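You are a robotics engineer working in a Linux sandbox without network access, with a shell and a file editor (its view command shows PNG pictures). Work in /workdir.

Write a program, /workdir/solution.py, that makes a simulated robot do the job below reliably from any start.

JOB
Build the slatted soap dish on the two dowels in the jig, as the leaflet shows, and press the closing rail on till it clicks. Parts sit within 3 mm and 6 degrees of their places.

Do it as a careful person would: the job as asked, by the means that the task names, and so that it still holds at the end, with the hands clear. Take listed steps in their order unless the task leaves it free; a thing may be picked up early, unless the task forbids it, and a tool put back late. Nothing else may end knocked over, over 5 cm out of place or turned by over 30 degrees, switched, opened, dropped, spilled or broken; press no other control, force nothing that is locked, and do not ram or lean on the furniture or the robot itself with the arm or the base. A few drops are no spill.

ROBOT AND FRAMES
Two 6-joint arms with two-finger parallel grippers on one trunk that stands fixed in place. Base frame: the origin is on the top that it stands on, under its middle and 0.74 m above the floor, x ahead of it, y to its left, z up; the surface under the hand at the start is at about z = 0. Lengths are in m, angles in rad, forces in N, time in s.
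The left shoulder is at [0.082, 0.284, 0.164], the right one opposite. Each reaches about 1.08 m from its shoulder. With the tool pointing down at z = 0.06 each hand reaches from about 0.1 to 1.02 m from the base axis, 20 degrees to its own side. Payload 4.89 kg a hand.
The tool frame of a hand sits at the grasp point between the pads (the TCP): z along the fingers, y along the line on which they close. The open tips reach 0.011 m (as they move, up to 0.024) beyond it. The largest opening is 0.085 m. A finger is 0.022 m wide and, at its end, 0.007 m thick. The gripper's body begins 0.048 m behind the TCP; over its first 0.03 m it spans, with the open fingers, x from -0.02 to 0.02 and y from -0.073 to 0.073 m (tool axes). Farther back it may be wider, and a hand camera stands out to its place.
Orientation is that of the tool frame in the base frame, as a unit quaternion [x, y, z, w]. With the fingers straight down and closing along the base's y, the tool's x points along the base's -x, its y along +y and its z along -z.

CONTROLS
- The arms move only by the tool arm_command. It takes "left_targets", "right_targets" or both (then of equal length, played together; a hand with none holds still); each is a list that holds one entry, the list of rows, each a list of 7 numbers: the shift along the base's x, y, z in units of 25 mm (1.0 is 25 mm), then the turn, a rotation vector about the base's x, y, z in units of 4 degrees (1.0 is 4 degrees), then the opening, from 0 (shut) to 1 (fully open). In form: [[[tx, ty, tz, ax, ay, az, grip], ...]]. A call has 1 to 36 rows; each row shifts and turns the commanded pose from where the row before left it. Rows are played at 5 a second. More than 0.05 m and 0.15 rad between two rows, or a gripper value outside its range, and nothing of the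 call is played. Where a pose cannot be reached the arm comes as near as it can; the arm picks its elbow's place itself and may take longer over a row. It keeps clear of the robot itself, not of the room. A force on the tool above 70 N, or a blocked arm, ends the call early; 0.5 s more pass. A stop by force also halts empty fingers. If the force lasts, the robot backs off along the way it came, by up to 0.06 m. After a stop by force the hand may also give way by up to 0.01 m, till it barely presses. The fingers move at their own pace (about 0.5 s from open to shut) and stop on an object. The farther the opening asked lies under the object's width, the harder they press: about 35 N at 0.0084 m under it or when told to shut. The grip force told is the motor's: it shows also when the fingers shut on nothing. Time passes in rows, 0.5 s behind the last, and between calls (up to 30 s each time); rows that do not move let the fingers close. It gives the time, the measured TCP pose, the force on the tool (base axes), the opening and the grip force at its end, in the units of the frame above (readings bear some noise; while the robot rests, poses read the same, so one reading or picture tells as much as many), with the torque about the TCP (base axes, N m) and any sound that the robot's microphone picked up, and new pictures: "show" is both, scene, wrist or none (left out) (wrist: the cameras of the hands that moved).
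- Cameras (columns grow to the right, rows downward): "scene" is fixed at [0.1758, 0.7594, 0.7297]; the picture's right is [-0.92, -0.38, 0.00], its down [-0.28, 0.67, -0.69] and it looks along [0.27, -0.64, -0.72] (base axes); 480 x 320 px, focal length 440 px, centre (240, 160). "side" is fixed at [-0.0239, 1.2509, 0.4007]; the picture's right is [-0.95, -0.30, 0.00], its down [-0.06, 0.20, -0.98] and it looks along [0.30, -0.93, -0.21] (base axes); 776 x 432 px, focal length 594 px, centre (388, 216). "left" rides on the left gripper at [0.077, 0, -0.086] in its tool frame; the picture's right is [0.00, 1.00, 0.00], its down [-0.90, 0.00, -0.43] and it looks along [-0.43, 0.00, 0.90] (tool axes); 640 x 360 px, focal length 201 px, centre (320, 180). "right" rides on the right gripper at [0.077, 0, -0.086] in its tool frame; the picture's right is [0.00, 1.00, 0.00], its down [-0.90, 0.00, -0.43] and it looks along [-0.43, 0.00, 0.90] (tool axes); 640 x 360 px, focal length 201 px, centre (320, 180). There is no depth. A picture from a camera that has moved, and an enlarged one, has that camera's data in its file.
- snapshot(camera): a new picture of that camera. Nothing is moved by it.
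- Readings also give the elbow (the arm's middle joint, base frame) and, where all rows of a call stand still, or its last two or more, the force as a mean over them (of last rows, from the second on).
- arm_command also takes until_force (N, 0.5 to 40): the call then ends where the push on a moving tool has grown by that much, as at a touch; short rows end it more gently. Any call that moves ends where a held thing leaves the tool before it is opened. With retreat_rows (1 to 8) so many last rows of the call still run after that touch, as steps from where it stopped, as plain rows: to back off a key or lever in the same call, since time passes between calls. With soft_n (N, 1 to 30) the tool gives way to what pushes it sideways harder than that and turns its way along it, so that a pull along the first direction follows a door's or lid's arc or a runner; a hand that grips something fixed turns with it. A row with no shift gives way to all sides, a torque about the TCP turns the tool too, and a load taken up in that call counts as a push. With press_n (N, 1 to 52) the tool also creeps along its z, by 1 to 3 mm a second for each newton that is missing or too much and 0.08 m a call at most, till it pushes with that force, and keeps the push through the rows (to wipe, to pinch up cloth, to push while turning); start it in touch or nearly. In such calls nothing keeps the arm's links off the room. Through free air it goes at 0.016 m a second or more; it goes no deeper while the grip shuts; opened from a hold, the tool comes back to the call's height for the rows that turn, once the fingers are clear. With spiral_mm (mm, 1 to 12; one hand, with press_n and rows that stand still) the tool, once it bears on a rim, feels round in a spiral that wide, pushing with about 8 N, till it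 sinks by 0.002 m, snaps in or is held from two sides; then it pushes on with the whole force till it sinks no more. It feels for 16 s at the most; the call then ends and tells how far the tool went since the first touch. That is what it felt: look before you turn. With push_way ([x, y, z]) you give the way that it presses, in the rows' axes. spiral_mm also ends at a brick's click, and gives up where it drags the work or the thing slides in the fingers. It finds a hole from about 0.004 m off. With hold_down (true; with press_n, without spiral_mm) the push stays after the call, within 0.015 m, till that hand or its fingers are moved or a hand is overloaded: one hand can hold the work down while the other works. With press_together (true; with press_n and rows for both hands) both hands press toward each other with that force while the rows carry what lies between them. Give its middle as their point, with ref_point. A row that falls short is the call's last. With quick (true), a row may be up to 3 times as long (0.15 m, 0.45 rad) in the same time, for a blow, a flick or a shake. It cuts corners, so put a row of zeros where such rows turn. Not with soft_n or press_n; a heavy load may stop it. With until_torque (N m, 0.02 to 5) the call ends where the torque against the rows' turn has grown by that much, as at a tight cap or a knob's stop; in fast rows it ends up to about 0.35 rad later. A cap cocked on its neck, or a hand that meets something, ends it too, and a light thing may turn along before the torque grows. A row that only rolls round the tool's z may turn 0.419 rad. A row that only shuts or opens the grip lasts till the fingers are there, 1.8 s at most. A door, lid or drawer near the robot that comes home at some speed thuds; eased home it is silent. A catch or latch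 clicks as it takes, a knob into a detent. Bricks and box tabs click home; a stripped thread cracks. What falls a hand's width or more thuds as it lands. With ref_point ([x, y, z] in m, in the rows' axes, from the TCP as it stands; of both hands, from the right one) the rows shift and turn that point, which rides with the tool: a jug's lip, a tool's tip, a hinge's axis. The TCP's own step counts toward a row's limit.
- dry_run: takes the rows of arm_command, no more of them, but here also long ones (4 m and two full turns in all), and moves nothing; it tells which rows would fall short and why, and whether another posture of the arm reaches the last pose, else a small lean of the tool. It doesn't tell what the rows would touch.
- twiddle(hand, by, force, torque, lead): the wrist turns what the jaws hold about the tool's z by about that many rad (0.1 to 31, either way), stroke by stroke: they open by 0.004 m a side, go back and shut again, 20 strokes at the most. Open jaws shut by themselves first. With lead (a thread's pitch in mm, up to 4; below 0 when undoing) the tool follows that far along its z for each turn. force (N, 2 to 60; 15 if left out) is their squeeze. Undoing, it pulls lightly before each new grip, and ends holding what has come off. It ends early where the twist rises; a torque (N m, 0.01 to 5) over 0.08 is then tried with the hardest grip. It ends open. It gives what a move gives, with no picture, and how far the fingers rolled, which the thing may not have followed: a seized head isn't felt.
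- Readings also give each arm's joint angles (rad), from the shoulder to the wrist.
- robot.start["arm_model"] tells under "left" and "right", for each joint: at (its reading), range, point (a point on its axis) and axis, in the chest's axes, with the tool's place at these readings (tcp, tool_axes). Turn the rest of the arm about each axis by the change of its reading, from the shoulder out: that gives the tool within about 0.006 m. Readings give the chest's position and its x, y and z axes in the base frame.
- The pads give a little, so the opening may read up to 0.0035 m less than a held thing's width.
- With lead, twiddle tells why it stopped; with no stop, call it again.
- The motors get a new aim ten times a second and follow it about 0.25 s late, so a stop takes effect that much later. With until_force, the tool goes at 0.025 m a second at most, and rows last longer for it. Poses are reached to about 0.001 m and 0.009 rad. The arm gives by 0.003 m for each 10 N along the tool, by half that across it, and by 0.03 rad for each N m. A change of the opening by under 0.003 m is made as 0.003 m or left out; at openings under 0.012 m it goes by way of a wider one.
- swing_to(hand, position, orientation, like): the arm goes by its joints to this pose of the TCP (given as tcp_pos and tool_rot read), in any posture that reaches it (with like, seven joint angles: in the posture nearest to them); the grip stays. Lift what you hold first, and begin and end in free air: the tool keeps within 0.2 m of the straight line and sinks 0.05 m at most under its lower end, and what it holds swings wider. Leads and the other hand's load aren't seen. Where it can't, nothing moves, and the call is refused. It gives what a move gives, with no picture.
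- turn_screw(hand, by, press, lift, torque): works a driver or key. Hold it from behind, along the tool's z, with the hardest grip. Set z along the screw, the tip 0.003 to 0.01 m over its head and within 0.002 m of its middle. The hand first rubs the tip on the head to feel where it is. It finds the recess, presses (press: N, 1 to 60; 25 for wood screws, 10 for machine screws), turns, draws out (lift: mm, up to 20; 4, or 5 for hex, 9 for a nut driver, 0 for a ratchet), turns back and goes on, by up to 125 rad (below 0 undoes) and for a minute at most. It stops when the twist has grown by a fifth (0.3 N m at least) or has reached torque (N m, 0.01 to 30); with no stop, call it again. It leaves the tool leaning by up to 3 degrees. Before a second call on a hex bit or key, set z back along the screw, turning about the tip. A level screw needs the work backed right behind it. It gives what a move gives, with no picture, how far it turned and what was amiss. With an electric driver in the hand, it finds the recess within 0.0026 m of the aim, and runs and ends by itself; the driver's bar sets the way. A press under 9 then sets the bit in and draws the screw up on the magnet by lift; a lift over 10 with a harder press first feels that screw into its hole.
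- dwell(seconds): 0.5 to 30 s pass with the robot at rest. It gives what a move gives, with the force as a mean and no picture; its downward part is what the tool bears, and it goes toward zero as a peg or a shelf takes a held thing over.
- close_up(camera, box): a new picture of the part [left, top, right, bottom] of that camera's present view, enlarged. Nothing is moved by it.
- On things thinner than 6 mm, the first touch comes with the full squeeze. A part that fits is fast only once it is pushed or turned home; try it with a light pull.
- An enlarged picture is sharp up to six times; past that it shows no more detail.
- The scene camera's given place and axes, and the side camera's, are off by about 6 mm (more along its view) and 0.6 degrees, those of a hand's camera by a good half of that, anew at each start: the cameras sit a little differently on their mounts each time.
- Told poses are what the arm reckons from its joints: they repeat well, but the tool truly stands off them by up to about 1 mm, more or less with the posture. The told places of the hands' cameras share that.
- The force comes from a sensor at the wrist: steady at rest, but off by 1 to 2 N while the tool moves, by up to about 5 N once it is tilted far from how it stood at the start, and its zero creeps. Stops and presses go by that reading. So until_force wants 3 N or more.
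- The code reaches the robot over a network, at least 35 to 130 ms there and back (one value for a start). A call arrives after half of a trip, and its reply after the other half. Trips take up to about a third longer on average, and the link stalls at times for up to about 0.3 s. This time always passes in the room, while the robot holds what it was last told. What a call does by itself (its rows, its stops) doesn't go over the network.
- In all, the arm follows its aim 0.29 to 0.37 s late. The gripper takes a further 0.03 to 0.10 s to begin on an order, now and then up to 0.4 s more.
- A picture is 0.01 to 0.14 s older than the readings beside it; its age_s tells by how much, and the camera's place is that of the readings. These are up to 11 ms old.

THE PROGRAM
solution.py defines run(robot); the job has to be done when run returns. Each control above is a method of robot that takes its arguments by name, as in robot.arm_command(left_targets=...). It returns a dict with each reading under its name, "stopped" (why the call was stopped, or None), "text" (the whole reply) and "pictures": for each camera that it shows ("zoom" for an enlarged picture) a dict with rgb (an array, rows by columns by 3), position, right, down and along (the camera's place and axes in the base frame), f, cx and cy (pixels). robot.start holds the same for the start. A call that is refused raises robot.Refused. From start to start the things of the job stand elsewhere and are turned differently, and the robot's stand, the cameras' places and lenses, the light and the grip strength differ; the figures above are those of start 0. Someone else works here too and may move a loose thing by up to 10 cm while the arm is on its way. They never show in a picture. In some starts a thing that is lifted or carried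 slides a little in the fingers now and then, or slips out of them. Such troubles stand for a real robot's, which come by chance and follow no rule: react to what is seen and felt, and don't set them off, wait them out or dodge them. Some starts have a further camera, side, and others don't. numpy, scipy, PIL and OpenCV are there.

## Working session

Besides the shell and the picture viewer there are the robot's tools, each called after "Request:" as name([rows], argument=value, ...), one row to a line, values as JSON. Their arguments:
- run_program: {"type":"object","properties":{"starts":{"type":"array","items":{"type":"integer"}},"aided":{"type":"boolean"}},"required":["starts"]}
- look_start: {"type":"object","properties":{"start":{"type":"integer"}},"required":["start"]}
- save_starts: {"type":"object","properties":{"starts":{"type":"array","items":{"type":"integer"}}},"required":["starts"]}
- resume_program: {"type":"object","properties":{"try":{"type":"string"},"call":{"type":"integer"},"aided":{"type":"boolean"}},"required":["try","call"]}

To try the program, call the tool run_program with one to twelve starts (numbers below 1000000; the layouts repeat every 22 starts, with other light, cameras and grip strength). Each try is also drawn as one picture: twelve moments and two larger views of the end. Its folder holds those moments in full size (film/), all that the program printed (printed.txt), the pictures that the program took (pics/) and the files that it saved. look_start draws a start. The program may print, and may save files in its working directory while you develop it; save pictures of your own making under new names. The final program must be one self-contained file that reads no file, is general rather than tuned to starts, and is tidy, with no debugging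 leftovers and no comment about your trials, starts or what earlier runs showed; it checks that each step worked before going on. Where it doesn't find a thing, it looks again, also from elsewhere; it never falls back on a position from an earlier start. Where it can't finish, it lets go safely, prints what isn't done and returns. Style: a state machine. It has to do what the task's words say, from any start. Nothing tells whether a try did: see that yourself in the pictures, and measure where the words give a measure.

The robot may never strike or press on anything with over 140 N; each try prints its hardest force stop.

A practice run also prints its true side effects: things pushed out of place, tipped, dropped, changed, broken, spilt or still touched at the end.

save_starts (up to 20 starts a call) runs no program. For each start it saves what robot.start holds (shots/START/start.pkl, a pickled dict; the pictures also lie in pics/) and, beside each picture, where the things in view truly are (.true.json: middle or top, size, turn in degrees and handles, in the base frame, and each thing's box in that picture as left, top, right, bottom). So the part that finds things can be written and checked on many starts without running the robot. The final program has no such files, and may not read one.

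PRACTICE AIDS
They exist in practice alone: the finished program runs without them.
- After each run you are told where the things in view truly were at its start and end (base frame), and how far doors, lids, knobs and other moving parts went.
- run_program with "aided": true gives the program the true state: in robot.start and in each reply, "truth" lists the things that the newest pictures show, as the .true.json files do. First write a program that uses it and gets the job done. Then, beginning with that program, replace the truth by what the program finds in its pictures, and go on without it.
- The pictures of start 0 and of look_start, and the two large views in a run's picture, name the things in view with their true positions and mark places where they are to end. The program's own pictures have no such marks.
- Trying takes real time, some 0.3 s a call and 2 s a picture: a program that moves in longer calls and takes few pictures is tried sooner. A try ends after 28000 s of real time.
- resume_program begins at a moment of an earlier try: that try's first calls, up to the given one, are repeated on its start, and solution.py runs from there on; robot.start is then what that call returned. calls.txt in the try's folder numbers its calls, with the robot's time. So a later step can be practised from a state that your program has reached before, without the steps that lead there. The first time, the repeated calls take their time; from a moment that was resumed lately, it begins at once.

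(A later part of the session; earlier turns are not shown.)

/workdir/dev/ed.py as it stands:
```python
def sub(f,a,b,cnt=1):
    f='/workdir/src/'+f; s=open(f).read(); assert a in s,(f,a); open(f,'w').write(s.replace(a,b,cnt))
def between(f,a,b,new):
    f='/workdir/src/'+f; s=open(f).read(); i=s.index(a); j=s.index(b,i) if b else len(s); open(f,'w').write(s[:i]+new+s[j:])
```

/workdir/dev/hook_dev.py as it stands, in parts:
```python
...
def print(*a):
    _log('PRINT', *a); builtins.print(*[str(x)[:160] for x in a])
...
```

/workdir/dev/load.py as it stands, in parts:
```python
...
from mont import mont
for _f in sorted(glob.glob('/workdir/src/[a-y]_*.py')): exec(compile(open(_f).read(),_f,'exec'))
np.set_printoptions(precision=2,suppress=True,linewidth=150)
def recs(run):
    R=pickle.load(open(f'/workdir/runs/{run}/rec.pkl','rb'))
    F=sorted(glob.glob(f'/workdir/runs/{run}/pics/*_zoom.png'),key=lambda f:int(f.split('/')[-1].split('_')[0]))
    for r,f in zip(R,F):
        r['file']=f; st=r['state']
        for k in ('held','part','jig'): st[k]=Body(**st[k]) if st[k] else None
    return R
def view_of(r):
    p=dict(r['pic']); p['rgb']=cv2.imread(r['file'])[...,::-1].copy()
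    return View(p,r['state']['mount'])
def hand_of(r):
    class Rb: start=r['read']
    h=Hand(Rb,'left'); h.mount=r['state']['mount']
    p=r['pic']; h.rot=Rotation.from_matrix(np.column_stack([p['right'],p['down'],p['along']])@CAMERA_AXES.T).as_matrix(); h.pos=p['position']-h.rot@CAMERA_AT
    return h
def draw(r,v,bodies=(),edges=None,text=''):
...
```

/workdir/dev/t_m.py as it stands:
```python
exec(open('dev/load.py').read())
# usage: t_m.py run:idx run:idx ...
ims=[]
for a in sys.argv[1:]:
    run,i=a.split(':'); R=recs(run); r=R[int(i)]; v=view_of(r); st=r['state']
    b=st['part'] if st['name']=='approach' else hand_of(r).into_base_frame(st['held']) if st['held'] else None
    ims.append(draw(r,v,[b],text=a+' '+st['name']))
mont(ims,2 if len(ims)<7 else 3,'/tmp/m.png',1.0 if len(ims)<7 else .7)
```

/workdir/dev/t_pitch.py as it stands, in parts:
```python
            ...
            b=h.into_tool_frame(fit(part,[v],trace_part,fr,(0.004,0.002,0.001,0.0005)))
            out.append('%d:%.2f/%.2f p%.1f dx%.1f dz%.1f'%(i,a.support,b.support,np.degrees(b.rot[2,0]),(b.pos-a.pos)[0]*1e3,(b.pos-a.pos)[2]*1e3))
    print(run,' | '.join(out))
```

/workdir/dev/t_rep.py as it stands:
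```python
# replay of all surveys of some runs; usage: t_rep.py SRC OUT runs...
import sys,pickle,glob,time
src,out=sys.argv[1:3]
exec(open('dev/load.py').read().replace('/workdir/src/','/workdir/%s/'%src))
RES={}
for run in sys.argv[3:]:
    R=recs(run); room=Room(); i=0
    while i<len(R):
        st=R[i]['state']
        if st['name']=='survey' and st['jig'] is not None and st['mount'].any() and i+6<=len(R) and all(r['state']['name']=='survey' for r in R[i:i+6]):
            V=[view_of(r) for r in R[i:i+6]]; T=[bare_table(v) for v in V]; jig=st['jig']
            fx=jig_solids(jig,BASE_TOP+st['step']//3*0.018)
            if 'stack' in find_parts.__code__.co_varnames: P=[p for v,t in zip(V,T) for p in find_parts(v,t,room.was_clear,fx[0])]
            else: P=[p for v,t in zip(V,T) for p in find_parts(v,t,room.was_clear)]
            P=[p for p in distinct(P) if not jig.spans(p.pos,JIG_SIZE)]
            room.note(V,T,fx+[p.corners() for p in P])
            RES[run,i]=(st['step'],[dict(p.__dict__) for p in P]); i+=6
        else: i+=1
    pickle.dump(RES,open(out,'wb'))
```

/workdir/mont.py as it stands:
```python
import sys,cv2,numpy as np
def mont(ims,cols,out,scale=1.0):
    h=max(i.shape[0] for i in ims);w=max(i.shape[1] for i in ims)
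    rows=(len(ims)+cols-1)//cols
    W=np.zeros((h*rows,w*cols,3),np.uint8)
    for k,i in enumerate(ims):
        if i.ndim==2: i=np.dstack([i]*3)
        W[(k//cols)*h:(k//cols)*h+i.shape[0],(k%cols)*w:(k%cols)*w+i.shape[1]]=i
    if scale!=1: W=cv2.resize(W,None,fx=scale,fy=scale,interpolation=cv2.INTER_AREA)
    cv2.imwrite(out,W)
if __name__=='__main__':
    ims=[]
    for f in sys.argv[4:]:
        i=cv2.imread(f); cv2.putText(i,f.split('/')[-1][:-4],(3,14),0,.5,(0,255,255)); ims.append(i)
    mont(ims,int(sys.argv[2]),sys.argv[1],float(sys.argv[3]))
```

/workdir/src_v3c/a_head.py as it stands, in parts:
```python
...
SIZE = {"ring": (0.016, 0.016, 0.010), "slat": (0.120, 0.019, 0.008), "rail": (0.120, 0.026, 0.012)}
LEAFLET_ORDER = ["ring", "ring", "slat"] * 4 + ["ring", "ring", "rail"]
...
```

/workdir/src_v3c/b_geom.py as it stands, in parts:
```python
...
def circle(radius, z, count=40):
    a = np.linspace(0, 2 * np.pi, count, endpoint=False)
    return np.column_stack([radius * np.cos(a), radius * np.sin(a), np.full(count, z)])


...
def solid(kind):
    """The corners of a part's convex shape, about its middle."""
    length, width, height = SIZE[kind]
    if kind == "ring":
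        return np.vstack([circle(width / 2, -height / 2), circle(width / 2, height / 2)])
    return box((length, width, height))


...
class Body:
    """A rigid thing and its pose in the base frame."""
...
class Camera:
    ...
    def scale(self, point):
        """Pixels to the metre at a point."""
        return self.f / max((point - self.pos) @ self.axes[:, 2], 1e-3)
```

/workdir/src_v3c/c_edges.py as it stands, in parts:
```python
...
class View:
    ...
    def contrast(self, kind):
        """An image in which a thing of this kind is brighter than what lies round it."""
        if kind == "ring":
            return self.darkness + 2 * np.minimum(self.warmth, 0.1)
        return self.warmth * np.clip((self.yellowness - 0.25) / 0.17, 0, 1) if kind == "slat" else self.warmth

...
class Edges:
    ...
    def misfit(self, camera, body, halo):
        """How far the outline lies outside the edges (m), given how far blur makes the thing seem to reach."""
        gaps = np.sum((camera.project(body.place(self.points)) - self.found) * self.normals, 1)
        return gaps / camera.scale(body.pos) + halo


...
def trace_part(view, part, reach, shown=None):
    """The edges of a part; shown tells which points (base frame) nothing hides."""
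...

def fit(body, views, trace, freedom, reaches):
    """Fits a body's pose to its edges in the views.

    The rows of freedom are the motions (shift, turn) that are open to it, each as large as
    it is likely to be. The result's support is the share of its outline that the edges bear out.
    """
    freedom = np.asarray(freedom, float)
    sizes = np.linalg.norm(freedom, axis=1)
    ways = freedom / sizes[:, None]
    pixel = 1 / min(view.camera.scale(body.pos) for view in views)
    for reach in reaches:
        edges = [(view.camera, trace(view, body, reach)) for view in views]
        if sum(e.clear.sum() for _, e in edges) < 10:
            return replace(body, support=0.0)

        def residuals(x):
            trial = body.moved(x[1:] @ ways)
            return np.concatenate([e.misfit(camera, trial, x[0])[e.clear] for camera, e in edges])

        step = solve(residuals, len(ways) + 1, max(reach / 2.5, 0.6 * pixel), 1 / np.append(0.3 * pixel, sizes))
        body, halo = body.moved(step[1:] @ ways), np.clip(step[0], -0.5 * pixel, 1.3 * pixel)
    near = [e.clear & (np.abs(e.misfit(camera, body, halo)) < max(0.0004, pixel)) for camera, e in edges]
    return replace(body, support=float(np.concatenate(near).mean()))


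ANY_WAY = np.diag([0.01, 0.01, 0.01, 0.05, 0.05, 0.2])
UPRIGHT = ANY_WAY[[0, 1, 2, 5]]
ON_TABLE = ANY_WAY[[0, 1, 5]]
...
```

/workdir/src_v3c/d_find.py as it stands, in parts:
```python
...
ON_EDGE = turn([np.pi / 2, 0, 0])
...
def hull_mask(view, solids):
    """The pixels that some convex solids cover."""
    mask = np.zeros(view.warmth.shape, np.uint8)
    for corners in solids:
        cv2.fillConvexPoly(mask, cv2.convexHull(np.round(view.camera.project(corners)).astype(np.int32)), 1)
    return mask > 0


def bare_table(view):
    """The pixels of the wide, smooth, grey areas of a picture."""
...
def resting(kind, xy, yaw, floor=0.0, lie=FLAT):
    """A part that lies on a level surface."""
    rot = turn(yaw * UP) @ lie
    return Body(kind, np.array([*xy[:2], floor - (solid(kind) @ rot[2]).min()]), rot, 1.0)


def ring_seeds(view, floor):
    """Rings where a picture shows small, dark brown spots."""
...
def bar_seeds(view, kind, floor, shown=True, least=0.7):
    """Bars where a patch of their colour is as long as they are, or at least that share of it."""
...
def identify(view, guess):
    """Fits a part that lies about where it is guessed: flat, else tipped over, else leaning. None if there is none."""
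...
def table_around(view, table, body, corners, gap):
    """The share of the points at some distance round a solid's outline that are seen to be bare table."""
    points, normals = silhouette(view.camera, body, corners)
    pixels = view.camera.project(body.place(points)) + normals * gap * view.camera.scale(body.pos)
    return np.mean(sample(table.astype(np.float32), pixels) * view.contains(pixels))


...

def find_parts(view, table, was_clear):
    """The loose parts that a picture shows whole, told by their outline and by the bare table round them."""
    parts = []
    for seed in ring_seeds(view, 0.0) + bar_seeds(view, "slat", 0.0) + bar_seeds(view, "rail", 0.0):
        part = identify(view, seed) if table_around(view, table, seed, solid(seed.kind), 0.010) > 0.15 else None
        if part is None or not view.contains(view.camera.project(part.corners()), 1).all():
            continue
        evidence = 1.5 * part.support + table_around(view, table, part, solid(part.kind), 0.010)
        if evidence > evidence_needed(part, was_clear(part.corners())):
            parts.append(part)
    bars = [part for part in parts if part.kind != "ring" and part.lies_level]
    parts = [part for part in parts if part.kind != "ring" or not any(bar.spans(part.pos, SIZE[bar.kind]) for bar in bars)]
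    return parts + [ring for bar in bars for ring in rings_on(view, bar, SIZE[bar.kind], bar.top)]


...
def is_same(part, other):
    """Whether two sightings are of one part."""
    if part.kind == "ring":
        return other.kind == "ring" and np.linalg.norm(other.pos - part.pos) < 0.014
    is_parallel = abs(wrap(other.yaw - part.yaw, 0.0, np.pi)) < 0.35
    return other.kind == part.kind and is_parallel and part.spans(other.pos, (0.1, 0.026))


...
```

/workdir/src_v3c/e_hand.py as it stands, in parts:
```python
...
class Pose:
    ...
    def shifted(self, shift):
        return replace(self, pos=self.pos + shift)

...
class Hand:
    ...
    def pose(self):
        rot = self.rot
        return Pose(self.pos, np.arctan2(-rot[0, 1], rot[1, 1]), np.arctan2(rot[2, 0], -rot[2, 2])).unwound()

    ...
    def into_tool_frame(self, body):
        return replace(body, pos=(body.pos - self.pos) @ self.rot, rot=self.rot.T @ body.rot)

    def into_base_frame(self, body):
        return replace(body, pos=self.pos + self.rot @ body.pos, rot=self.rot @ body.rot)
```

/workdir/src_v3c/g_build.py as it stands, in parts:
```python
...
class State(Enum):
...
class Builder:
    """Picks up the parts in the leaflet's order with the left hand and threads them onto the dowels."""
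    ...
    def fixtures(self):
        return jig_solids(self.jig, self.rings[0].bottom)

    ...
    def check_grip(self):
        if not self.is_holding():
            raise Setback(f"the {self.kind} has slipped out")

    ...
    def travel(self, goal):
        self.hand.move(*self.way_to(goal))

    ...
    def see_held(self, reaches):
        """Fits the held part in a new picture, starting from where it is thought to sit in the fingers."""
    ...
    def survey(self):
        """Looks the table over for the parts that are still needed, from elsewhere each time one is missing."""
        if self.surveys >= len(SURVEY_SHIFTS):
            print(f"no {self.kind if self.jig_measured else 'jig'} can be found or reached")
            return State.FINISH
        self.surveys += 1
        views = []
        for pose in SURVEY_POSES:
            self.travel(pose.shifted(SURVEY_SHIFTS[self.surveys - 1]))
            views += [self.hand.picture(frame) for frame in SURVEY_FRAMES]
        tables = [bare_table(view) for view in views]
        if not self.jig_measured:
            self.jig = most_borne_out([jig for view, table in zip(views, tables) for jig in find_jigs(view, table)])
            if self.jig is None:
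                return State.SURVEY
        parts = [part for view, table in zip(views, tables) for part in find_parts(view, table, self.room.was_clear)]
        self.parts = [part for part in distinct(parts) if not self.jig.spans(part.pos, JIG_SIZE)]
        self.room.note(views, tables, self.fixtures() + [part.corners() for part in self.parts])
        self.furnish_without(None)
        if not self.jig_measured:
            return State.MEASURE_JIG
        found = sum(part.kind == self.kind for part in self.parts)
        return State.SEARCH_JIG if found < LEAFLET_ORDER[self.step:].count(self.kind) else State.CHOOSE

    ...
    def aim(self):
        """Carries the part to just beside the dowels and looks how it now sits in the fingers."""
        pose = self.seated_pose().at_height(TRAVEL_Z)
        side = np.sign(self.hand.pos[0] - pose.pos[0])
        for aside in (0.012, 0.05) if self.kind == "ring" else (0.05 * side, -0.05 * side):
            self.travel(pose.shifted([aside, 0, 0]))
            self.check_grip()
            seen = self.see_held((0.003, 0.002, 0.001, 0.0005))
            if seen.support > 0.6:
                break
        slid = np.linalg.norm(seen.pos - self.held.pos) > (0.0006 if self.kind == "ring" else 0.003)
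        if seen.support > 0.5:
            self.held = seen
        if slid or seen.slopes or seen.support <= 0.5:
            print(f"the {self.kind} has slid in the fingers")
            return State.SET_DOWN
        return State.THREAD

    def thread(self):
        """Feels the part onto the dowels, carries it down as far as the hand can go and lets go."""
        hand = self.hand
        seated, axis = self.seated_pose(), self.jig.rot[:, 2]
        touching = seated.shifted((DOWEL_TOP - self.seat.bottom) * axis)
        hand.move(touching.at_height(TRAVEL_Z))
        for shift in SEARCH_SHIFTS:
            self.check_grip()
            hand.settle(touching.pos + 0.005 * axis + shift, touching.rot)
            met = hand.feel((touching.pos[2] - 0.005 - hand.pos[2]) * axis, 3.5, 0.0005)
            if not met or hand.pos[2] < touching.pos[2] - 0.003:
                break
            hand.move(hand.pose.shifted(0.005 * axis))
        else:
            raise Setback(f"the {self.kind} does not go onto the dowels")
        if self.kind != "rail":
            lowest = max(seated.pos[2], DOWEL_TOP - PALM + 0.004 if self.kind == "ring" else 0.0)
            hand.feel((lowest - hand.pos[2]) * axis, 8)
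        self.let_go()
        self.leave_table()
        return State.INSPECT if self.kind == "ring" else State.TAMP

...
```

```bash
cd /workdir && cat > dev/t_cmp.py <<'E'
exec(open('dev/load.py').read())
def ld(*fs):
    D={}
    for f in fs: D.update(pickle.load(open(f,'rb')))
    return {k:(s,[Body(**p) for p in P]) for k,(s,P) in D.items()}
O=ld('/tmp/old_a.pkl','/tmp/old_b.pkl'); N=ld('/tmp/new_a.pkl','/tmp/new_b.pkl')
def bb(p): return '%s%s%s s%.2f'%(p.kind,np.round(p.pos*1e3).astype(int).tolist(),'' if p.lies_level else '~',p.support)
print(len(O),len(N)); ok=0
for k,(s,P) in N.items():
    need=[LEAFLET_ORDER[s:].count(x) for x in SIZE]; got=[sum(p.kind==x for p in P) for x in SIZE]
    if k in O:
        Q=O[k][1]
        plus=[bb(p) for p in P if not any(is_same(p,q) for q in Q)]; minus=[bb(q) for q in Q if not any(is_same(q,p) for p in P)]
        if plus or minus: print(k,'need',need,'got',got,'+',plus,'-',minus)
    elif need!=got: print(k,'need',need,'got',got,[bb(p) for p in P if not p.lies_level or p.support<.8])
    else: ok+=1
print('normal surveys with exact counts',ok)
E
python3 dev/t_cmp.py | cut -c1-210
```

```text
208 239
('022_start127', 79) need [6, 3, 1] got [6, 2, 1] + ['slat[386, 108, 4] s0.95'] - []
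('022_start127', 106) need [4, 2, 1] got [4, 1, 0] + ['slat[408, 105, 4] s0.85'] - []
('022_start127', 122) need [4, 2, 1] got [4, 1, 0] + ['slat[408, 100, 4] s0.83'] - []
('022_start127', 138) need [4, 2, 1] got [4, 1, 0] + ['slat[387, 129, 4] s0.58'] - []
('019_start12', 30) need [8, 4, 1] got [7, 4, 1] + ['slat[138, 107, 4] s0.82'] - []
('019_start12', 47) need [8, 4, 1] got [7, 4, 1] + ['slat[139, 107, 4] s0.82'] - []
('019_start12', 70) need [6, 3, 1] got [5, 3, 1] + ['slat[138, 108, 4] s0.81'] - []
('019_start12', 79) need [6, 3, 1] got [5, 3, 1] + ['slat[139, 108, 4] s0.81'] - []
('019_start12', 154) need [4, 2, 1] got [4, 2, 1] + [] - ['slat[-129, -289, 4] s0.82']
('018_start12', 67) need [6, 3, 1] got [6, 3, 1] + ['slat[243, 113, 4] s0.77'] - []
('016_start8', 104) need [6, 3, 1] got [4, 2, 1] + ['slat[284, 215, 4] s0.74'] - []
('016_start8', 120) need [6, 3, 1] got [4, 2, 1] + ['slat[284, 215, 4] s0.68'] - []
('020_start115', 14) need [10, 4, 1] got [9, 4, 1] ['ring[146, -81, 8]~ s0.89', 'ring[178, -163, 8]~ s0.88', 'ring[312, -118, 8]~ s0.88', 'ring[389, -103, 5] s0.75', 'ring[274, -106, 5] s0.72']
('020_start115', 79) need [1, 0, 1] got [0, 0, 1] []
('019_start3', 14) need [10, 4, 1] got [10, 4, 1] + [] - ['ring[363, -446, 8]~ s0.89']
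('019_start3', 107) need [7, 3, 1] got [7, 3, 1] + [] - ['ring[363, -445, 8]~ s0.96']
('019_start3', 200) need [4, 2, 1] got [4, 2, 1] + ['slat[225, 176, 4] s0.72'] - []
('019_start3', 210) need [4, 2, 1] got [3, 1, 1] + ['ring[194, 141, 13]~ s0.71', 'slat[193, 186, 4] s0.68'] - []
('019_start3', 280) need [3, 1, 1] got [4, 1, 1] + [] - ['ring[363, -441, 8]~ s0.67']
('019_start3', 287) need [3, 1, 1] got [3, 1, 1] + [] - ['ring[362, -444, 8]~ s0.79']
('019_start7', 70) need [7, 3, 1] got [7, 3, 1] + ['ring[297, 106, 13]~ s1.00', 'slat[290, 112, 4] s0.66'] - []
('019_start7', 89) need [6, 2, 1] got [6, 2, 1] + ['ring[297, 106, 13]~ s1.00', 'slat[296, 130, 4] s0.65'] - []
('019_start7', 108) need [4, 2, 1] got [4, 2, 1] + ['ring[297, 106, 13]~ s1.00', 'slat[298, 134, 4] s0.73'] - []
('019_start7', 119) need [4, 2, 1] got [3, 2, 1] + ['slat[290, 112, 4] s0.68'] - []
('019_start7', 137) need [3, 1, 1] got [1, 1, 1] + ['slat[290, 112, 4] s0.66'] - []
('019_start7', 155) need [3, 1, 1] got [1, 1, 1] + ['slat[288, 104, 4] s0.63'] - []
('018_start3', 129) need [4, 2, 1] got [3, 1, 1] + ['slat[328, 177, 113]~ s0.85'] - []
('018_start3', 139) need [4, 2, 1] got [3, 1, 1] + ['slat[328, 146, 105]~ s0.89'] - []
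('021_start127', 43) need [6, 3, 1] got [6, 2, 1] []
('021_start127', 56) need [6, 3, 1] got [6, 2, 1] []
('021_start127', 70) need [6, 3, 1] got [6, 1, 1] []
('021_start127', 82) need [6, 3, 1] got [6, 0, 1] []
('021_start127', 90) need [6, 3, 1] got [6, 0, 1] []
('021_start127', 98) need [6, 3, 1] got [6, 0, 1] []
('021_start127', 106) need [6, 3, 1] got [6, 0, 1] []
('021_start127', 114) need [6, 3, 1] got [6, 0, 1] []
normal surveys with exact counts 21
```

```bash
cd /workdir && grep -A22 "== survey step 13" runs/020_start115/log.txt | grep -vE "^  #" | cut -c1-100; python3 - <<'E'
exec(open('dev/load.py').read())
def bb(p): return None if p is None else '%s %s %s sup %.2f'%(p.kind,np.round(p.pos*1e3),'TIPPED' if p.is_tipped else '',p.support)
R=recs('020_start115'); ims=[]
for i in (14,16,79,81):
    v=view_of(R[i]); tb=bare_table(v); F=[]
    for s in ring_seeds(v,0.0):
        if -0.2<s.pos[1]<-0.05:
            p=identify(v,s); f=fit(resting('ring',s.pos,0),[v],trace_part,ON_TABLE,(0.010, 0.007, 0.004, 0.002, 0.001))
            if p: print(i,bb(p),'flat %.2f'%f.support,'around %.2f'%table_around(v,tb,p,solid('ring'),.01)); F+=[p]
    im=draw(R[i],v,F,text=str(i)); im[~tb]=im[~tb]*[1,1,.7]; ims.append(im)
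mont(ims,2,'/tmp/m.png',1.0)
E
```

```text
== survey step 13 att 0
   jig jig [227.89  69.27  20.  ] yaw -90.0 tilt 0.1 sup 0.96
    rail [325.73 -13.88   6.  ] yaw 100.4 tilt 0.0 sup 0.99
== search_jig step 13 att 0
    rail [325.73 -13.88   6.  ] yaw 100.4 tilt 0.0 sup 0.99 bottom 0.0
== choose step 13 att 0
    Grasp ring [144.51 -81.55   5.  ] yaw 44.0 tilt 0.0 sup 1.00 yaw 45 pitch 0.00 off 0.000
== survey step 13 att 0
   jig jig [227.89  69.27  20.  ] yaw -90.0 tilt 0.1 sup 0.96
    rail [326.06 -13.9    6.  ] yaw 100.3 tilt 0.0 sup 1.00
    ring [ 442.22 -178.81    5.  ] yaw 11.0 tilt 0.0 sup 1.00
== choose step 13 att 0
    Grasp ring [ 442.22 -178.81    5.  ] yaw 11.0 tilt 0.0 sup 1.00 yaw 60 pitch 0.00 off 0.000
== approach step 13 att 1
    Grasp ring [ 441.92 -177.87    5.  ] yaw 11.4 tilt 0.0 sup 1.00 yaw 60 pitch 0.00 off 0.000
== pick_up step 13 att 1
14 ring [ 178. -163.    8.] TIPPED sup 0.88 flat 0.67 around 1.00
14 ring [  52. -136.    5.]  sup 0.96 flat 0.96 around 1.00
14 ring [ 274. -107.    5.]  sup 0.71 flat 0.71 around 0.75
14 ring [145. -81.   8.] TIPPED sup 0.88 flat 0.71 around 1.00
16 ring [ 178. -162.    8.] TIPPED sup 0.81 flat 0.64 around 1.00
16 ring [ 312. -118.    8.] TIPPED sup 0.88 flat 0.71 around 1.00
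16 ring [ 274. -106.    5.]  sup 0.72 flat 0.72 around 1.00
16 ring [ 389. -103.    5.]  sup 0.75 flat 0.75 around 1.00
16 ring [146. -81.   8.] TIPPED sup 0.89 flat 0.68 around 1.00
```

View /tmp/m.png

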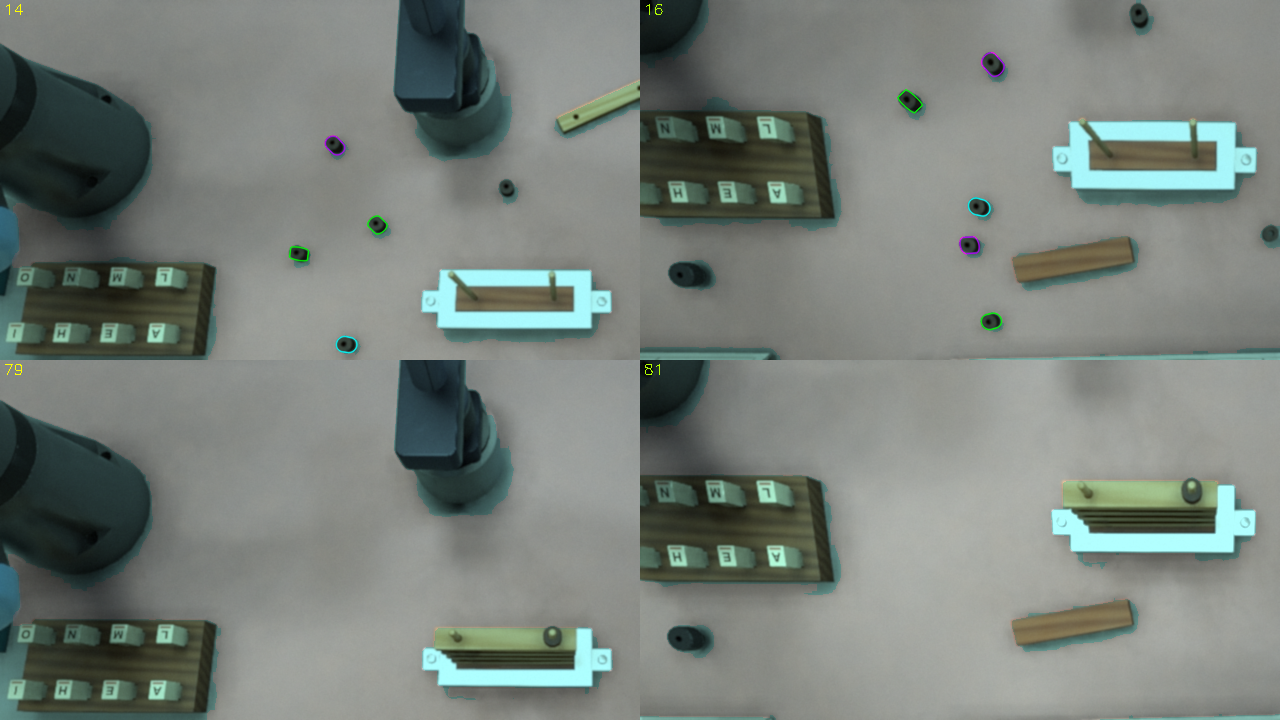

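```bash
cd /workdir && python3 - <<'E'
exec(open('dev/load.py').read())
def bb(p): return None if p is None else '%s %s %s sup %.2f'%(p.kind,np.round(p.pos*1e3),'TIPPED' if p.is_tipped else '',p.support)
R=recs('020_start115'); ims=[]
for i in (18,83):
    v=view_of(R[i]); tb=bare_table(v); F=[]
    for s in ring_seeds(v,0.0):
        if -0.2<s.pos[1]<-0.05:
            p=identify(v,s); f=fit(resting('ring',s.pos,0),[v],trace_part,ON_TABLE,(0.010, 0.007, 0.004, 0.002, 0.001))
            print(i,np.round(s.pos*1e3),bb(p),'flat %.2f'%f.support,'around %.2f'%table_around(v,tb,p or f,solid('ring'),.01)); F+=[p]
    im=draw(R[i],v,F,text=str(i)); im[~tb]=im[~tb]*[1,1,.7]; ims.append(im)
mont(ims,2,'/tmp/m.png',1.0)
E
```

```text
18 [ 588. -186.    5.] None flat 0.00 around 0.00
18 [ 522. -184.    5.] ring [ 523. -183.    8.] TIPPED sup 0.67 flat 0.50 around 0.00
18 [ 442. -176.    5.] ring [ 441. -177.    8.] TIPPED sup 0.84 flat 0.62 around 0.81
18 [ 474. -158.    5.] None flat 0.25 around 0.00
18 [ 528. -146.    5.] None flat 0.42 around 0.00
18 [ 312. -116.    5.] ring [ 312. -119.    5.]  sup 0.88 flat 0.88 around 1.00
18 [ 574. -108.    5.] None flat 0.21 around 0.00
18 [ 390. -102.    5.] ring [ 390. -103.    5.]  sup 0.74 flat 0.74 around 1.00
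18 [546. -94.   5.] ring [542. -93.   8.] TIPPED sup 0.79 flat 0.54 around 0.00
18 [472. -84.   5.] None flat 0.00 around 0.00
18 [578. -84.   5.] None flat 0.25 around 0.00
18 [520. -82.   5.] None flat 0.50 around 0.00
18 [346. -62.   5.] None flat 0.41 around 0.49
18 [582. -62.   5.] None flat 0.46 around 0.00
83 [ 522. -184.    5.] None flat 0.50 around 0.00
83 [ 586. -184.    5.] None flat 0.29 around 0.00
83 [ 442. -176.    5.] ring [ 442. -177.    8.] TIPPED sup 0.85 flat 0.62 around 0.81
83 [ 472. -160.    5.] None flat 0.25 around 0.00
83 [ 456. -148.    5.] None flat 0.28 around 0.00
83 [ 528. -146.    5.] None flat 0.42 around 0.00
83 [ 574. -108.    5.] None flat 0.42 around 0.00
83 [546. -94.   5.] ring [542. -93.   8.] TIPPED sup 0.79 flat 0.54 around 0.00
83 [578. -84.   5.] None flat 0.25 around 0.00
83 [520. -82.   5.] ring [520. -81.   8.] TIPPED sup 0.58 flat 0.50 around 0.00
83 [346. -62.   5.] None flat 0.38 around 0.48
83 [582. -60.   5.] None flat 0.46 around 0.00
```

View /tmp/m.png

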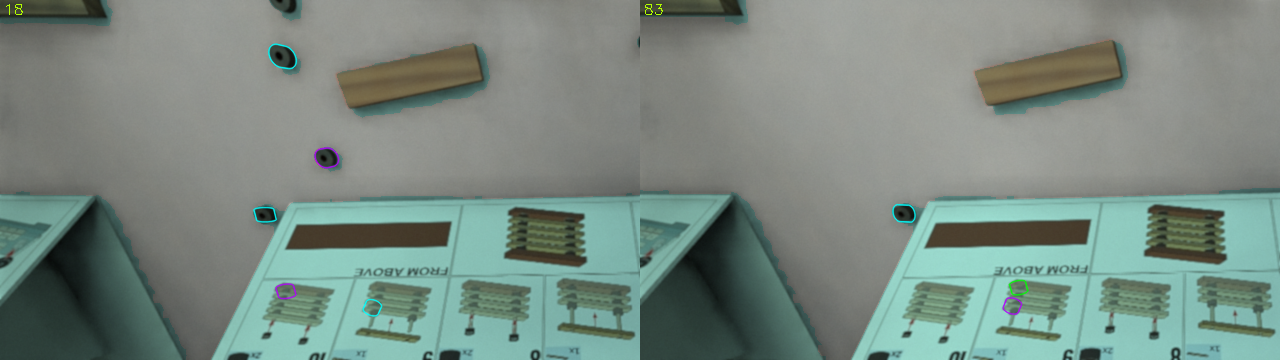

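```bash
cd /workdir && cat > /tmp/h.py <<'E'
import sys
lim=sys.argv[1]; prior=sys.argv[2]
exec(open('dev/load.py').read().replace("open(_f).read()","open(_f).read().replace('1.3 * pixel)','%s * pixel)').replace('np.append(0.3 * pixel','np.append(%s * pixel')"%(lim,prior)))
out=[]
for run,idx in (('020_start115',(14,16,18)),('020_start110',(16,18)),('021_start129',(16,))):
    R=recs(run)
    for i in idx:
        v=view_of(R[i]); tb=bare_table(v)
        for s in ring_seeds(v,0.0):
            if table_around(v,tb,s,solid('ring'),.01)>.6:
                f=fit(resting('ring',s.pos,0),[v],trace_part,ON_TABLE,(0.010, 0.007, 0.004, 0.002, 0.001))
                t=max(fit(resting('ring',s.pos,y,0,ON_EDGE),[v],trace_part,ON_TABLE,(0.010, 0.007, 0.004, 0.002, 0.001)).support for y in np.arange(4)*np.pi/4)
                out.append('%.2f/%.2f'%(f.support,t))
    out.append('|')
print(lim,prior,' '.join(out))
E
python3 /tmp/h.py 1.3 0.3; python3 /tmp/h.py 2.2 0.3;  python3 /tmp/h.py 2.2 0.6
```

```text
1.3 0.3 0.67/0.88 0.96/0.92 0.71/0.83 0.71/0.88 0.79/0.83 0.64/0.81 0.71/0.88 0.72/0.79 0.75/0.83 0.68/0.89 0.75/0.81 1.00/0.59 0.62/0.84 0.88/0.75 0.74/0.78 | 0.79/0.88 0.68/0.81 1.00/0.75 1.00/0.83 1.00/0.67 0.88/0.73 0.77/0.80 1.00/0.58 1.00/0.67 0.83/0.80 0.90/0.86 0.97/0.67 1.00/0.72 0.42/0.50 1.00/0.54 1.00/0.58 | 1.00/0.96 1.00/0.96 1.00/0.88 1.00/0.95 1.00/0.67 1.00/0.67 1.00/0.62 1.00/0.62 1.00/0.62 |
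2.2 0.3 0.67/0.88 0.96/0.92 0.71/0.83 0.71/0.88 0.79/0.83 0.64/0.81 0.71/0.88 0.72/0.79 0.75/0.83 0.68/0.89 0.75/0.81 1.00/0.59 0.62/0.84 0.88/0.75 0.74/0.78 | 0.79/0.88 0.68/0.81 1.00/0.75 1.00/0.83 1.00/0.67 0.88/0.73 0.77/0.80 1.00/0.58 1.00/0.67 0.83/0.80 0.90/0.86 0.97/0.67 1.00/0.72 0.42/0.50 1.00/0.54 1.00/0.58 | 1.00/0.96 1.00/0.96 1.00/0.88 1.00/0.95 1.00/0.67 1.00/0.67 1.00/0.62 1.00/0.62 1.00/0.62 |
2.2 0.6 0.96/0.92 0.83/0.96 1.00/0.92 1.00/0.92 1.00/0.92 0.89/0.93 1.00/0.92 1.00/0.92 1.00/0.92 1.00/0.85 1.00/0.85 1.00/0.70 0.96/0.85 1.00/0.81 1.00/0.93 | 1.00/0.96 1.00/0.93 1.00/0.75 1.00/0.88 1.00/0.71 1.00/0.76 0.69/0.81 1.00/0.67 1.00/0.67 1.00/0.76 0.93/0.90 1.00/0.74 1.00/0.76 0.42/0.50 1.00/0.54 1.00/0.58 | 1.00/1.00 1.00/0.92 1.00/0.83 1.00/0.95 1.00/0.67 1.00/0.75 1.00/0.62 1.00/0.58 1.00/0.62 |
```

```bash
cd /workdir && python3 - <<'E'
exec(open('/workdir/dev/ed.py').read())
sub('d_find.py','''def find_parts(view, table, was_clear):''','''def find_parts(view, table, was_clear, stack):''')
sub('d_find.py','''    parts = []
    for seed in ring_seeds(view, 0.0) + bar_seeds(view, "slat", 0.0) + bar_seeds(view, "rail", 0.0):''','''    parts, shown = [], ~hull_mask(view, [stack])
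    for seed in ring_seeds(view, 0.0) + bar_seeds(view, "slat", 0.0, shown) + bar_seeds(view, "rail", 0.0, shown):''')
sub('g_build.py','''        parts = [part for view, table in zip(views, tables) for part in find_parts(view, table, self.room.was_clear)]
''','''        parts = [part for view, table in zip(views, tables)
                 for part in find_parts(view, table, self.room.was_clear, self.fixtures()[0])]
''')
E
cat > /tmp/h2.py <<'E'
import sys
exec(open('dev/load.py').read())
src=open('src/c_edges.py').read(); i=src.index('def fit('); j=src.index('ANY_WAY =')
exec(src[i:j].replace('def fit(','def fit_new(').replace('1.3 * pixel)','1.6 * pixel)').replace('np.append(0.3 * pixel','np.append(0.6 * pixel'))
fit_old=fit
class H:
    def __init__(s,h,v): s.__dict__.update(h.__dict__); s.h=h; s.v=v
    def look(s,*a): return s.v
    def __getattr__(s,n): return getattr(s.h,n)
for run in sys.argv[1:]:
    R=recs(run); D={'ring':[],'slat':[],'rail':[]}; A={'ring':[],'slat':[],'rail':[]}
    for k,r in enumerate(R):
        st=r['state']
        if st['name']=='aim':
            v=view_of(r); res=[]
            for f in (fit_old,fit_new):
                fit=f; b=Builder.__new__(Builder); b.hand=H(hand_of(r),v); b.held=st['held']; res.append(b.see_held((0.003,0.002,0.001,0.0005)))
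            D[st['held'].kind].append([*(res[1].pos-res[0].pos)*1e3,res[0].support,res[1].support])
        if st['name']=='approach':
            v=view_of(r); res=[]
            for f in (fit_old,fit_new):
                fit=f; res.append(identify(v,st['part']))
            if res[0] and res[1]: A[st['part'].kind].append([np.linalg.norm(res[1].pos-res[0].pos)*1e3,res[0].support,res[1].support])
            elif res[0] or res[1]: print('differs',k,res)
    print(run,' '.join('%s d%s s%.2f>%.2f app d%.2f s%.2f>%.2f;'%(k,np.abs(np.array(d)[:,:3]).max(0),*np.array(d)[:,3:].min(0),np.array(A[k])[:,0].max(),*np.array(A[k])[:,1:].min(0)) for k,d in D.items() if d))
E
python3 /tmp/h2.py 020_start115 020_start110 020_start113 021_start129 021_start130 017_start117 021_start136
```

```text
020_start115 ring d[0.   0.01 0.  ] s1.00>1.00 app d0.01 s1.00>1.00; slat d[0.04 0.01 0.08] s0.71>0.70 app d0.05 s0.92>0.91; rail d[0.15 0.1  0.3 ] s0.59>0.64 app d0.00 s0.89>0.89;
020_start110 ring d[0. 0. 0.] s1.00>1.00 app d0.00 s1.00>1.00; slat d[0.11 0.   0.14] s0.85>0.85 app d0.02 s0.92>0.92; rail d[0.12 0.03 0.23] s0.78>0.77 app d0.00 s0.89>0.89;
020_start113 ring d[0.   0.01 0.  ] s0.94>0.94 app d0.00 s1.00>1.00; slat d[0.01 0.   0.04] s0.73>0.74 app d0.02 s0.92>0.92; rail d[0.01 0.   0.02] s0.94>0.94 app d0.00 s0.92>0.92;
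021_start129 ring d[0. 0. 0.] s1.00>1.00 app d0.00 s1.00>1.00; slat d[0.02 0.   0.04] s0.86>0.85 app d0.03 s0.92>0.92; rail d[0.04 0.   0.06] s0.96>0.96 app d0.00 s0.99>0.99;
021_start130 ring d[0. 0. 0.] s1.00>1.00 app d0.00 s1.00>1.00; slat d[0.03 0.   0.06] s0.81>0.82 app d0.02 s0.93>0.93; rail d[0.11 0.04 0.23] s0.73>0.73 app d0.00 s0.99>0.99;
017_start117 ring d[0. 0. 0.] s0.98>0.98 app d0.00 s1.00>1.00; slat d[0.06 0.   0.15] s0.77>0.78 app d0.02 s0.92>0.92; rail d[0.05 0.   0.1 ] s0.88>0.88 app d0.00 s0.96>0.96;
021_start136 ring d[0. 0. 0.] s0.98>0.98 app d0.00 s1.00>1.00; slat d[0.08 0.   0.1 ] s0.77>0.77 app d0.02 s0.92>0.92; rail d[0.12 0.   0.14] s0.96>0.96 app d0.01 s0.89>0.89;
```

```bash
cd /workdir && python3 - <<'E'
exec(open('/workdir/dev/ed.py').read())
sub('c_edges.py','1.3 * pixel)','1.6 * pixel)')
sub('c_edges.py','np.append(0.3 * pixel','np.append(0.6 * pixel')
E
python3 - <<'E'
import re,glob
out=[]
for f in sorted(glob.glob('runs/017*/log.txt')+glob.glob('runs/02[01]*/log.txt')):
    st=None
    for l in open(f):
        if l.startswith('== '): st=l.split()[1]
        m=re.search(r'pic (\d+)',l)
        if m: pic=m[1]
        m=re.search(r'seen (\w+) .* sup ([\d.]+)$',l)
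        if m: out.append((float(m[2]),m[1],st,f.split('/')[1]+':'+pic))
out.sort(); print(len(out)); [print(o) for o in out[:14]]
open('/tmp/low.txt','w').write(' '.join(o[3] for o in out[:6]))
E
python3 dev/t_m.py $(cat /tmp/low.txt)
```

```text
657
(0.38, 'slat', 'pick_up', '017_start116:48')
(0.59, 'rail', 'aim', '020_start115:99')
(0.64, 'slat', 'aim', '021_start125:67')
(0.65, 'slat', 'aim', '021_start127:69')
(0.66, 'slat', 'aim', '021_start125:42')
(0.66, 'slat', 'aim', '021_start127:81')
(0.67, 'slat', 'aim', '021_start125:54')
(0.67, 'slat', 'aim', '021_start127:42')
(0.69, 'slat', 'aim', '017_start116:24')
(0.69, 'slat', 'aim', '017_start116:36')
(0.69, 'slat', 'aim', '020_start115:44')
(0.69, 'slat', 'aim', '021_start127:30')
(0.72, 'slat', 'aim', '020_start115:57')
(0.72, 'slat', 'pick_up', '020_start115:31')
```

View /tmp/m.png

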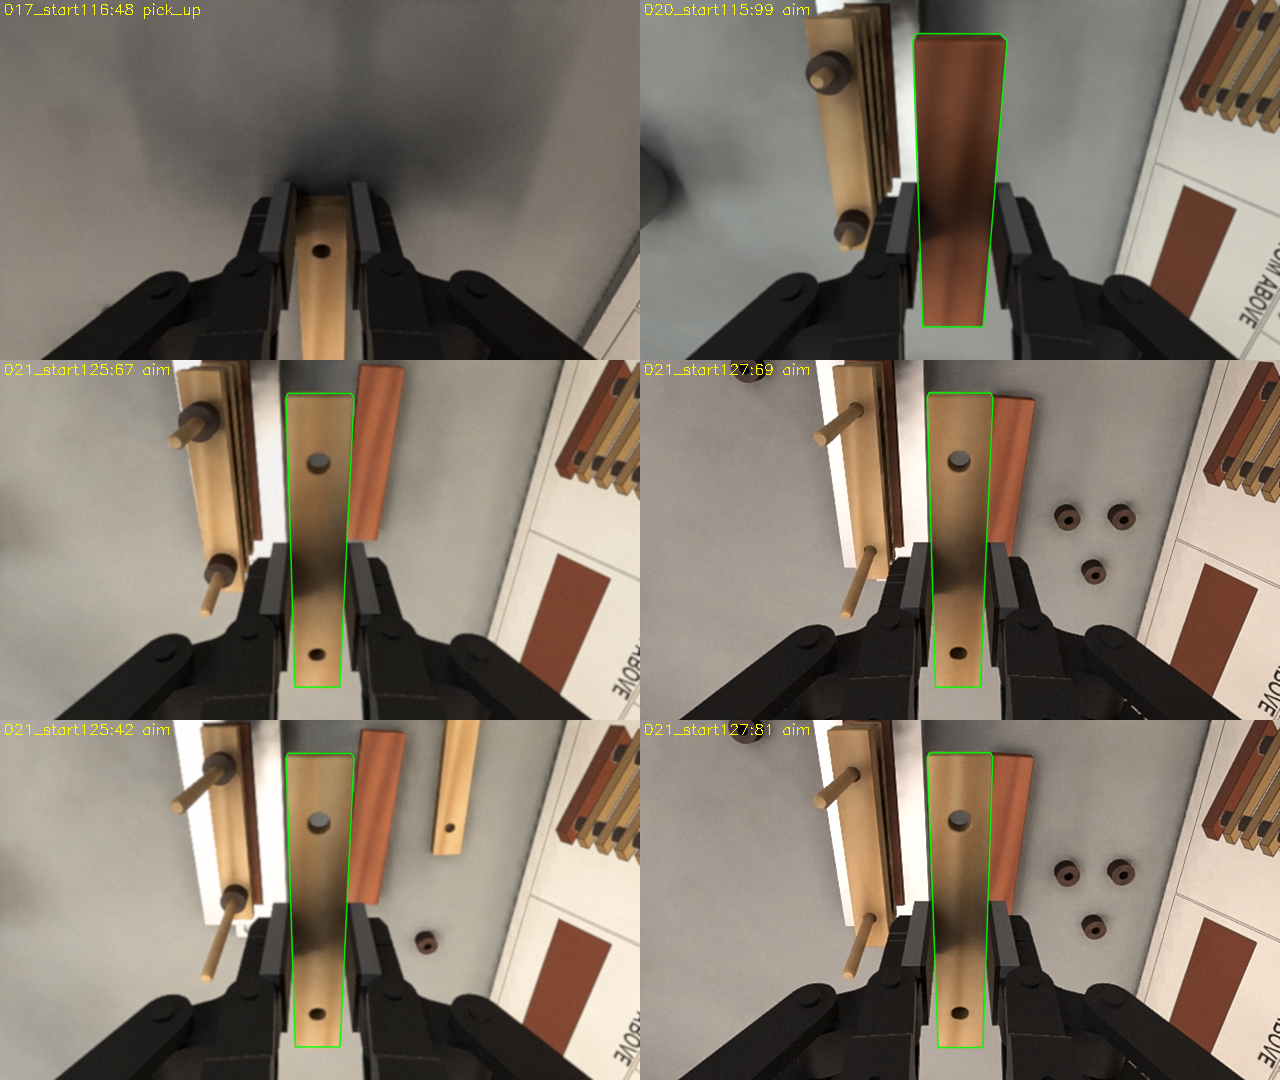

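```bash
cd /workdir && python3 - <<'E'
exec(open('dev/load.py').read())
class H:
    def __init__(s,h,v): s.__dict__.update(h.__dict__); s.h=h; s.v=v
    def look(s,*a): return s.v
    def __getattr__(s,n): return getattr(s.h,n)
ims=[]
for a in ('020_start115:99','021_start125:67','021_start127:69','017_start116:24'):
    run,i=a.split(':'); r=recs(run)[int(i)]; v=view_of(r); st=r['state']
    b=Builder.__new__(Builder); b.hand=H(hand_of(r),v); b.held=st['held']; s=b.see_held((0.003,0.002,0.001,0.0005)); p=b.hand.into_base_frame(s)
    e=trace_part(v,p,0.0005); m=e.misfit(v.camera,p,0); px=1/v.camera.scale(p.pos)
    print(a,'%.2f'%s.support,'clear %.2f'%e.clear.mean(),'px %.2f mm'%(px*1e3),'misfit pct',np.percentile(m*1e3,[5,25,50,75,95]))
    im=cv2.imread(r['file']); im=np.clip(v.contrast(p.kind)*500,0,255).astype(np.uint8); im=cv2.cvtColor(im,cv2.COLOR_GRAY2BGR)
    for f,c,x in zip(e.found,e.clear,m): cv2.circle(im,tuple(int(k) for k in np.round(f)),1,(0,0,255) if not c else (0,255,0) if abs(x)<max(.0004,px) else (255,0,255),-1)
    ims.append(im[:,160:480])
mont(ims,4,'/tmp/m.png',1.0)
E
```

```text
020_start115:99 0.64 clear 0.97 px 0.37 mm misfit pct [-0.16  0.37  0.55  0.55  0.73]
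021_start125:67 0.62 clear 0.99 px 0.36 mm misfit pct [-0.72 -0.36 -0.06  0.16  0.36]
021_start127:69 0.87 clear 0.99 px 0.36 mm misfit pct [-0.55 -0.25 -0.05  0.05  0.36]
017_start116:24 0.71 clear 1.00 px 0.37 mm misfit pct [-0.59 -0.02  0.15  0.34  0.55]
```

View /tmp/m.png

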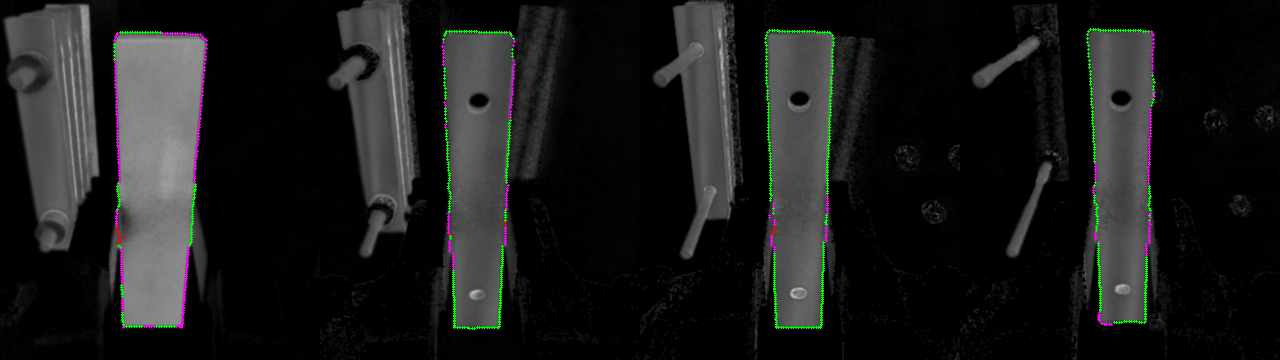

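```bash
cd /workdir && python3 - <<'E'
exec(open('/workdir/dev/ed.py').read())
sub('c_edges.py','np.clip(step[0], -0.5 * pixel, 1.6 * pixel)','np.clip(step[0], -max(0.0005, 0.5 * pixel), 1.6 * pixel)')
between('g_build.py','        for aside in (0.012, 0.05)','    def thread(self):','''        sightings = []
        for aside in (0.012, 0.05) if self.kind == "ring" else (0.05 * side, -0.05 * side):
            self.travel(pose.shifted([aside, 0, 0]))
            self.check_grip()
            sightings.append(self.see_held((0.003, 0.002, 0.001, 0.0005)))
            if sightings[-1].support > 0.6:
                break
        seen = max(sightings, key=lambda sighting: sighting.support)
        if seen.support > 0.45:
            shift, self.held = np.linalg.norm(seen.pos - self.held.pos), seen
            if shift < (0.0006 if self.kind == "ring" else 0.003) and not seen.slopes:
                return State.THREAD
        print(f"the {self.kind} has slid in the fingers")
        return State.SET_DOWN

''')
E
cat > /tmp/h3.py <<'E'
exec(open('dev/load.py').read())
class H:
    def __init__(s,h,v): s.__dict__.update(h.__dict__); s.h=h; s.v=v
    def look(s,*a): return s.v
    def __getattr__(s,n): return getattr(s.h,n)
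out=[]
for run in sys.argv[1:]:
    R=recs(run); prev=None
    for k,r in enumerate(R):
        st=r['state']
        if st['name']=='pick_up' and st['part'].kind!='ring':
            h=hand_of(r); b=Builder.__new__(Builder); b.hand=H(h,view_of(r)); b.held=h.into_tool_frame(st['part']); b.held.pos[1]=0; prev=b.see_held((0.004,0.002,0.001,0.0005))
        if st['name']=='aim' and st['held'].kind!='ring':
            b=Builder.__new__(Builder); b.hand=H(hand_of(r),view_of(r)); b.held=prev; s=b.see_held((0.003,0.002,0.001,0.0005))
            out.append((round(s.support,2),round(prev.support,2),round(float(np.linalg.norm(s.pos-prev.pos))*1e3,1),bool(s.slopes),bool(prev.slopes),run[4:]+':%d'%k))
print(len(out)); print(sorted(out)[:5]); print(sorted(out,key=lambda o:o[1])[:4]); print(sorted(out,key=lambda o:-o[2])[:8]); print([o for o in out if o[3] or o[4]])
E
python3 /tmp/h3.py $(cd runs; ls -d 017* 020* 021*)
```

```text
112
[(0.64, 0.92, 1.4, False, False, 'start125:67'), (0.7, 0.91, 0.7, False, False, 'start115:44'), (0.71, 0.82, 1.8, False, False, 'start116:24'), (0.71, 0.86, 1.7, False, False, 'start125:54'), (0.71, 0.92, 0.5, False, False, 'start127:42')]
[(0.8, 0.71, 0.7, False, False, 'start111:31'), (0.77, 0.74, 1.1, False, False, 'start117:62'), (0.86, 0.78, 0.8, False, False, 'start136:42'), (0.85, 0.79, 1.3, False, False, 'start120:68')]
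[(0.95, 0.95, 3.1, False, False, 'start122:80'), (0.85, 0.88, 2.3, False, False, 'start116:73'), (0.71, 0.82, 1.8, False, False, 'start116:24'), (0.85, 0.89, 1.7, False, False, 'start111:55'), (0.81, 0.8, 1.7, False, False, 'start115:32'), (0.71, 0.86, 1.7, False, False, 'start125:54'), (0.82, 0.92, 1.7, False, False, 'start130:42'), (0.81, 0.89, 1.7, False, False, 'start131:74')]
[]
```

```bash
cd /workdir && python3 - <<'E'
exec(open('/workdir/dev/ed.py').read())
sub('g_build.py','if shift < (0.0006 if self.kind == "ring" else 0.003) and','if shift < (0.0006 if self.kind == "ring" else 0.0045) and')
E
rm -rf src_v3c; cp -r src src_v3c; export OMP_NUM_THREADS=1 OPENBLAS_NUM_THREADS=1
(python3 dev/t_rep.py src_v3c /tmp/new_a.pkl 022_start127 019_start12 019_start8 018_start12 018_start8 016_start12 016_start8 $(cd runs; ls -d 020* 017*) > /tmp/new_a.txt 2>&1 &
python3 dev/t_rep.py src_v3c /tmp/new_b.pkl 019_start3 019_start7 018_start3 018_start7 016_start3 016_start7 $(cd runs; ls -d 021* | grep -v 127) > /tmp/new_b.txt 2>&1 &
wait; cat /tmp/new_?.txt; python3 dev/t_cmp.py | cut -c1-210)
```

```text
Still running in the background as job /tmp/bash_jobs.1000/f96e637433ce (pid 6865).
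```

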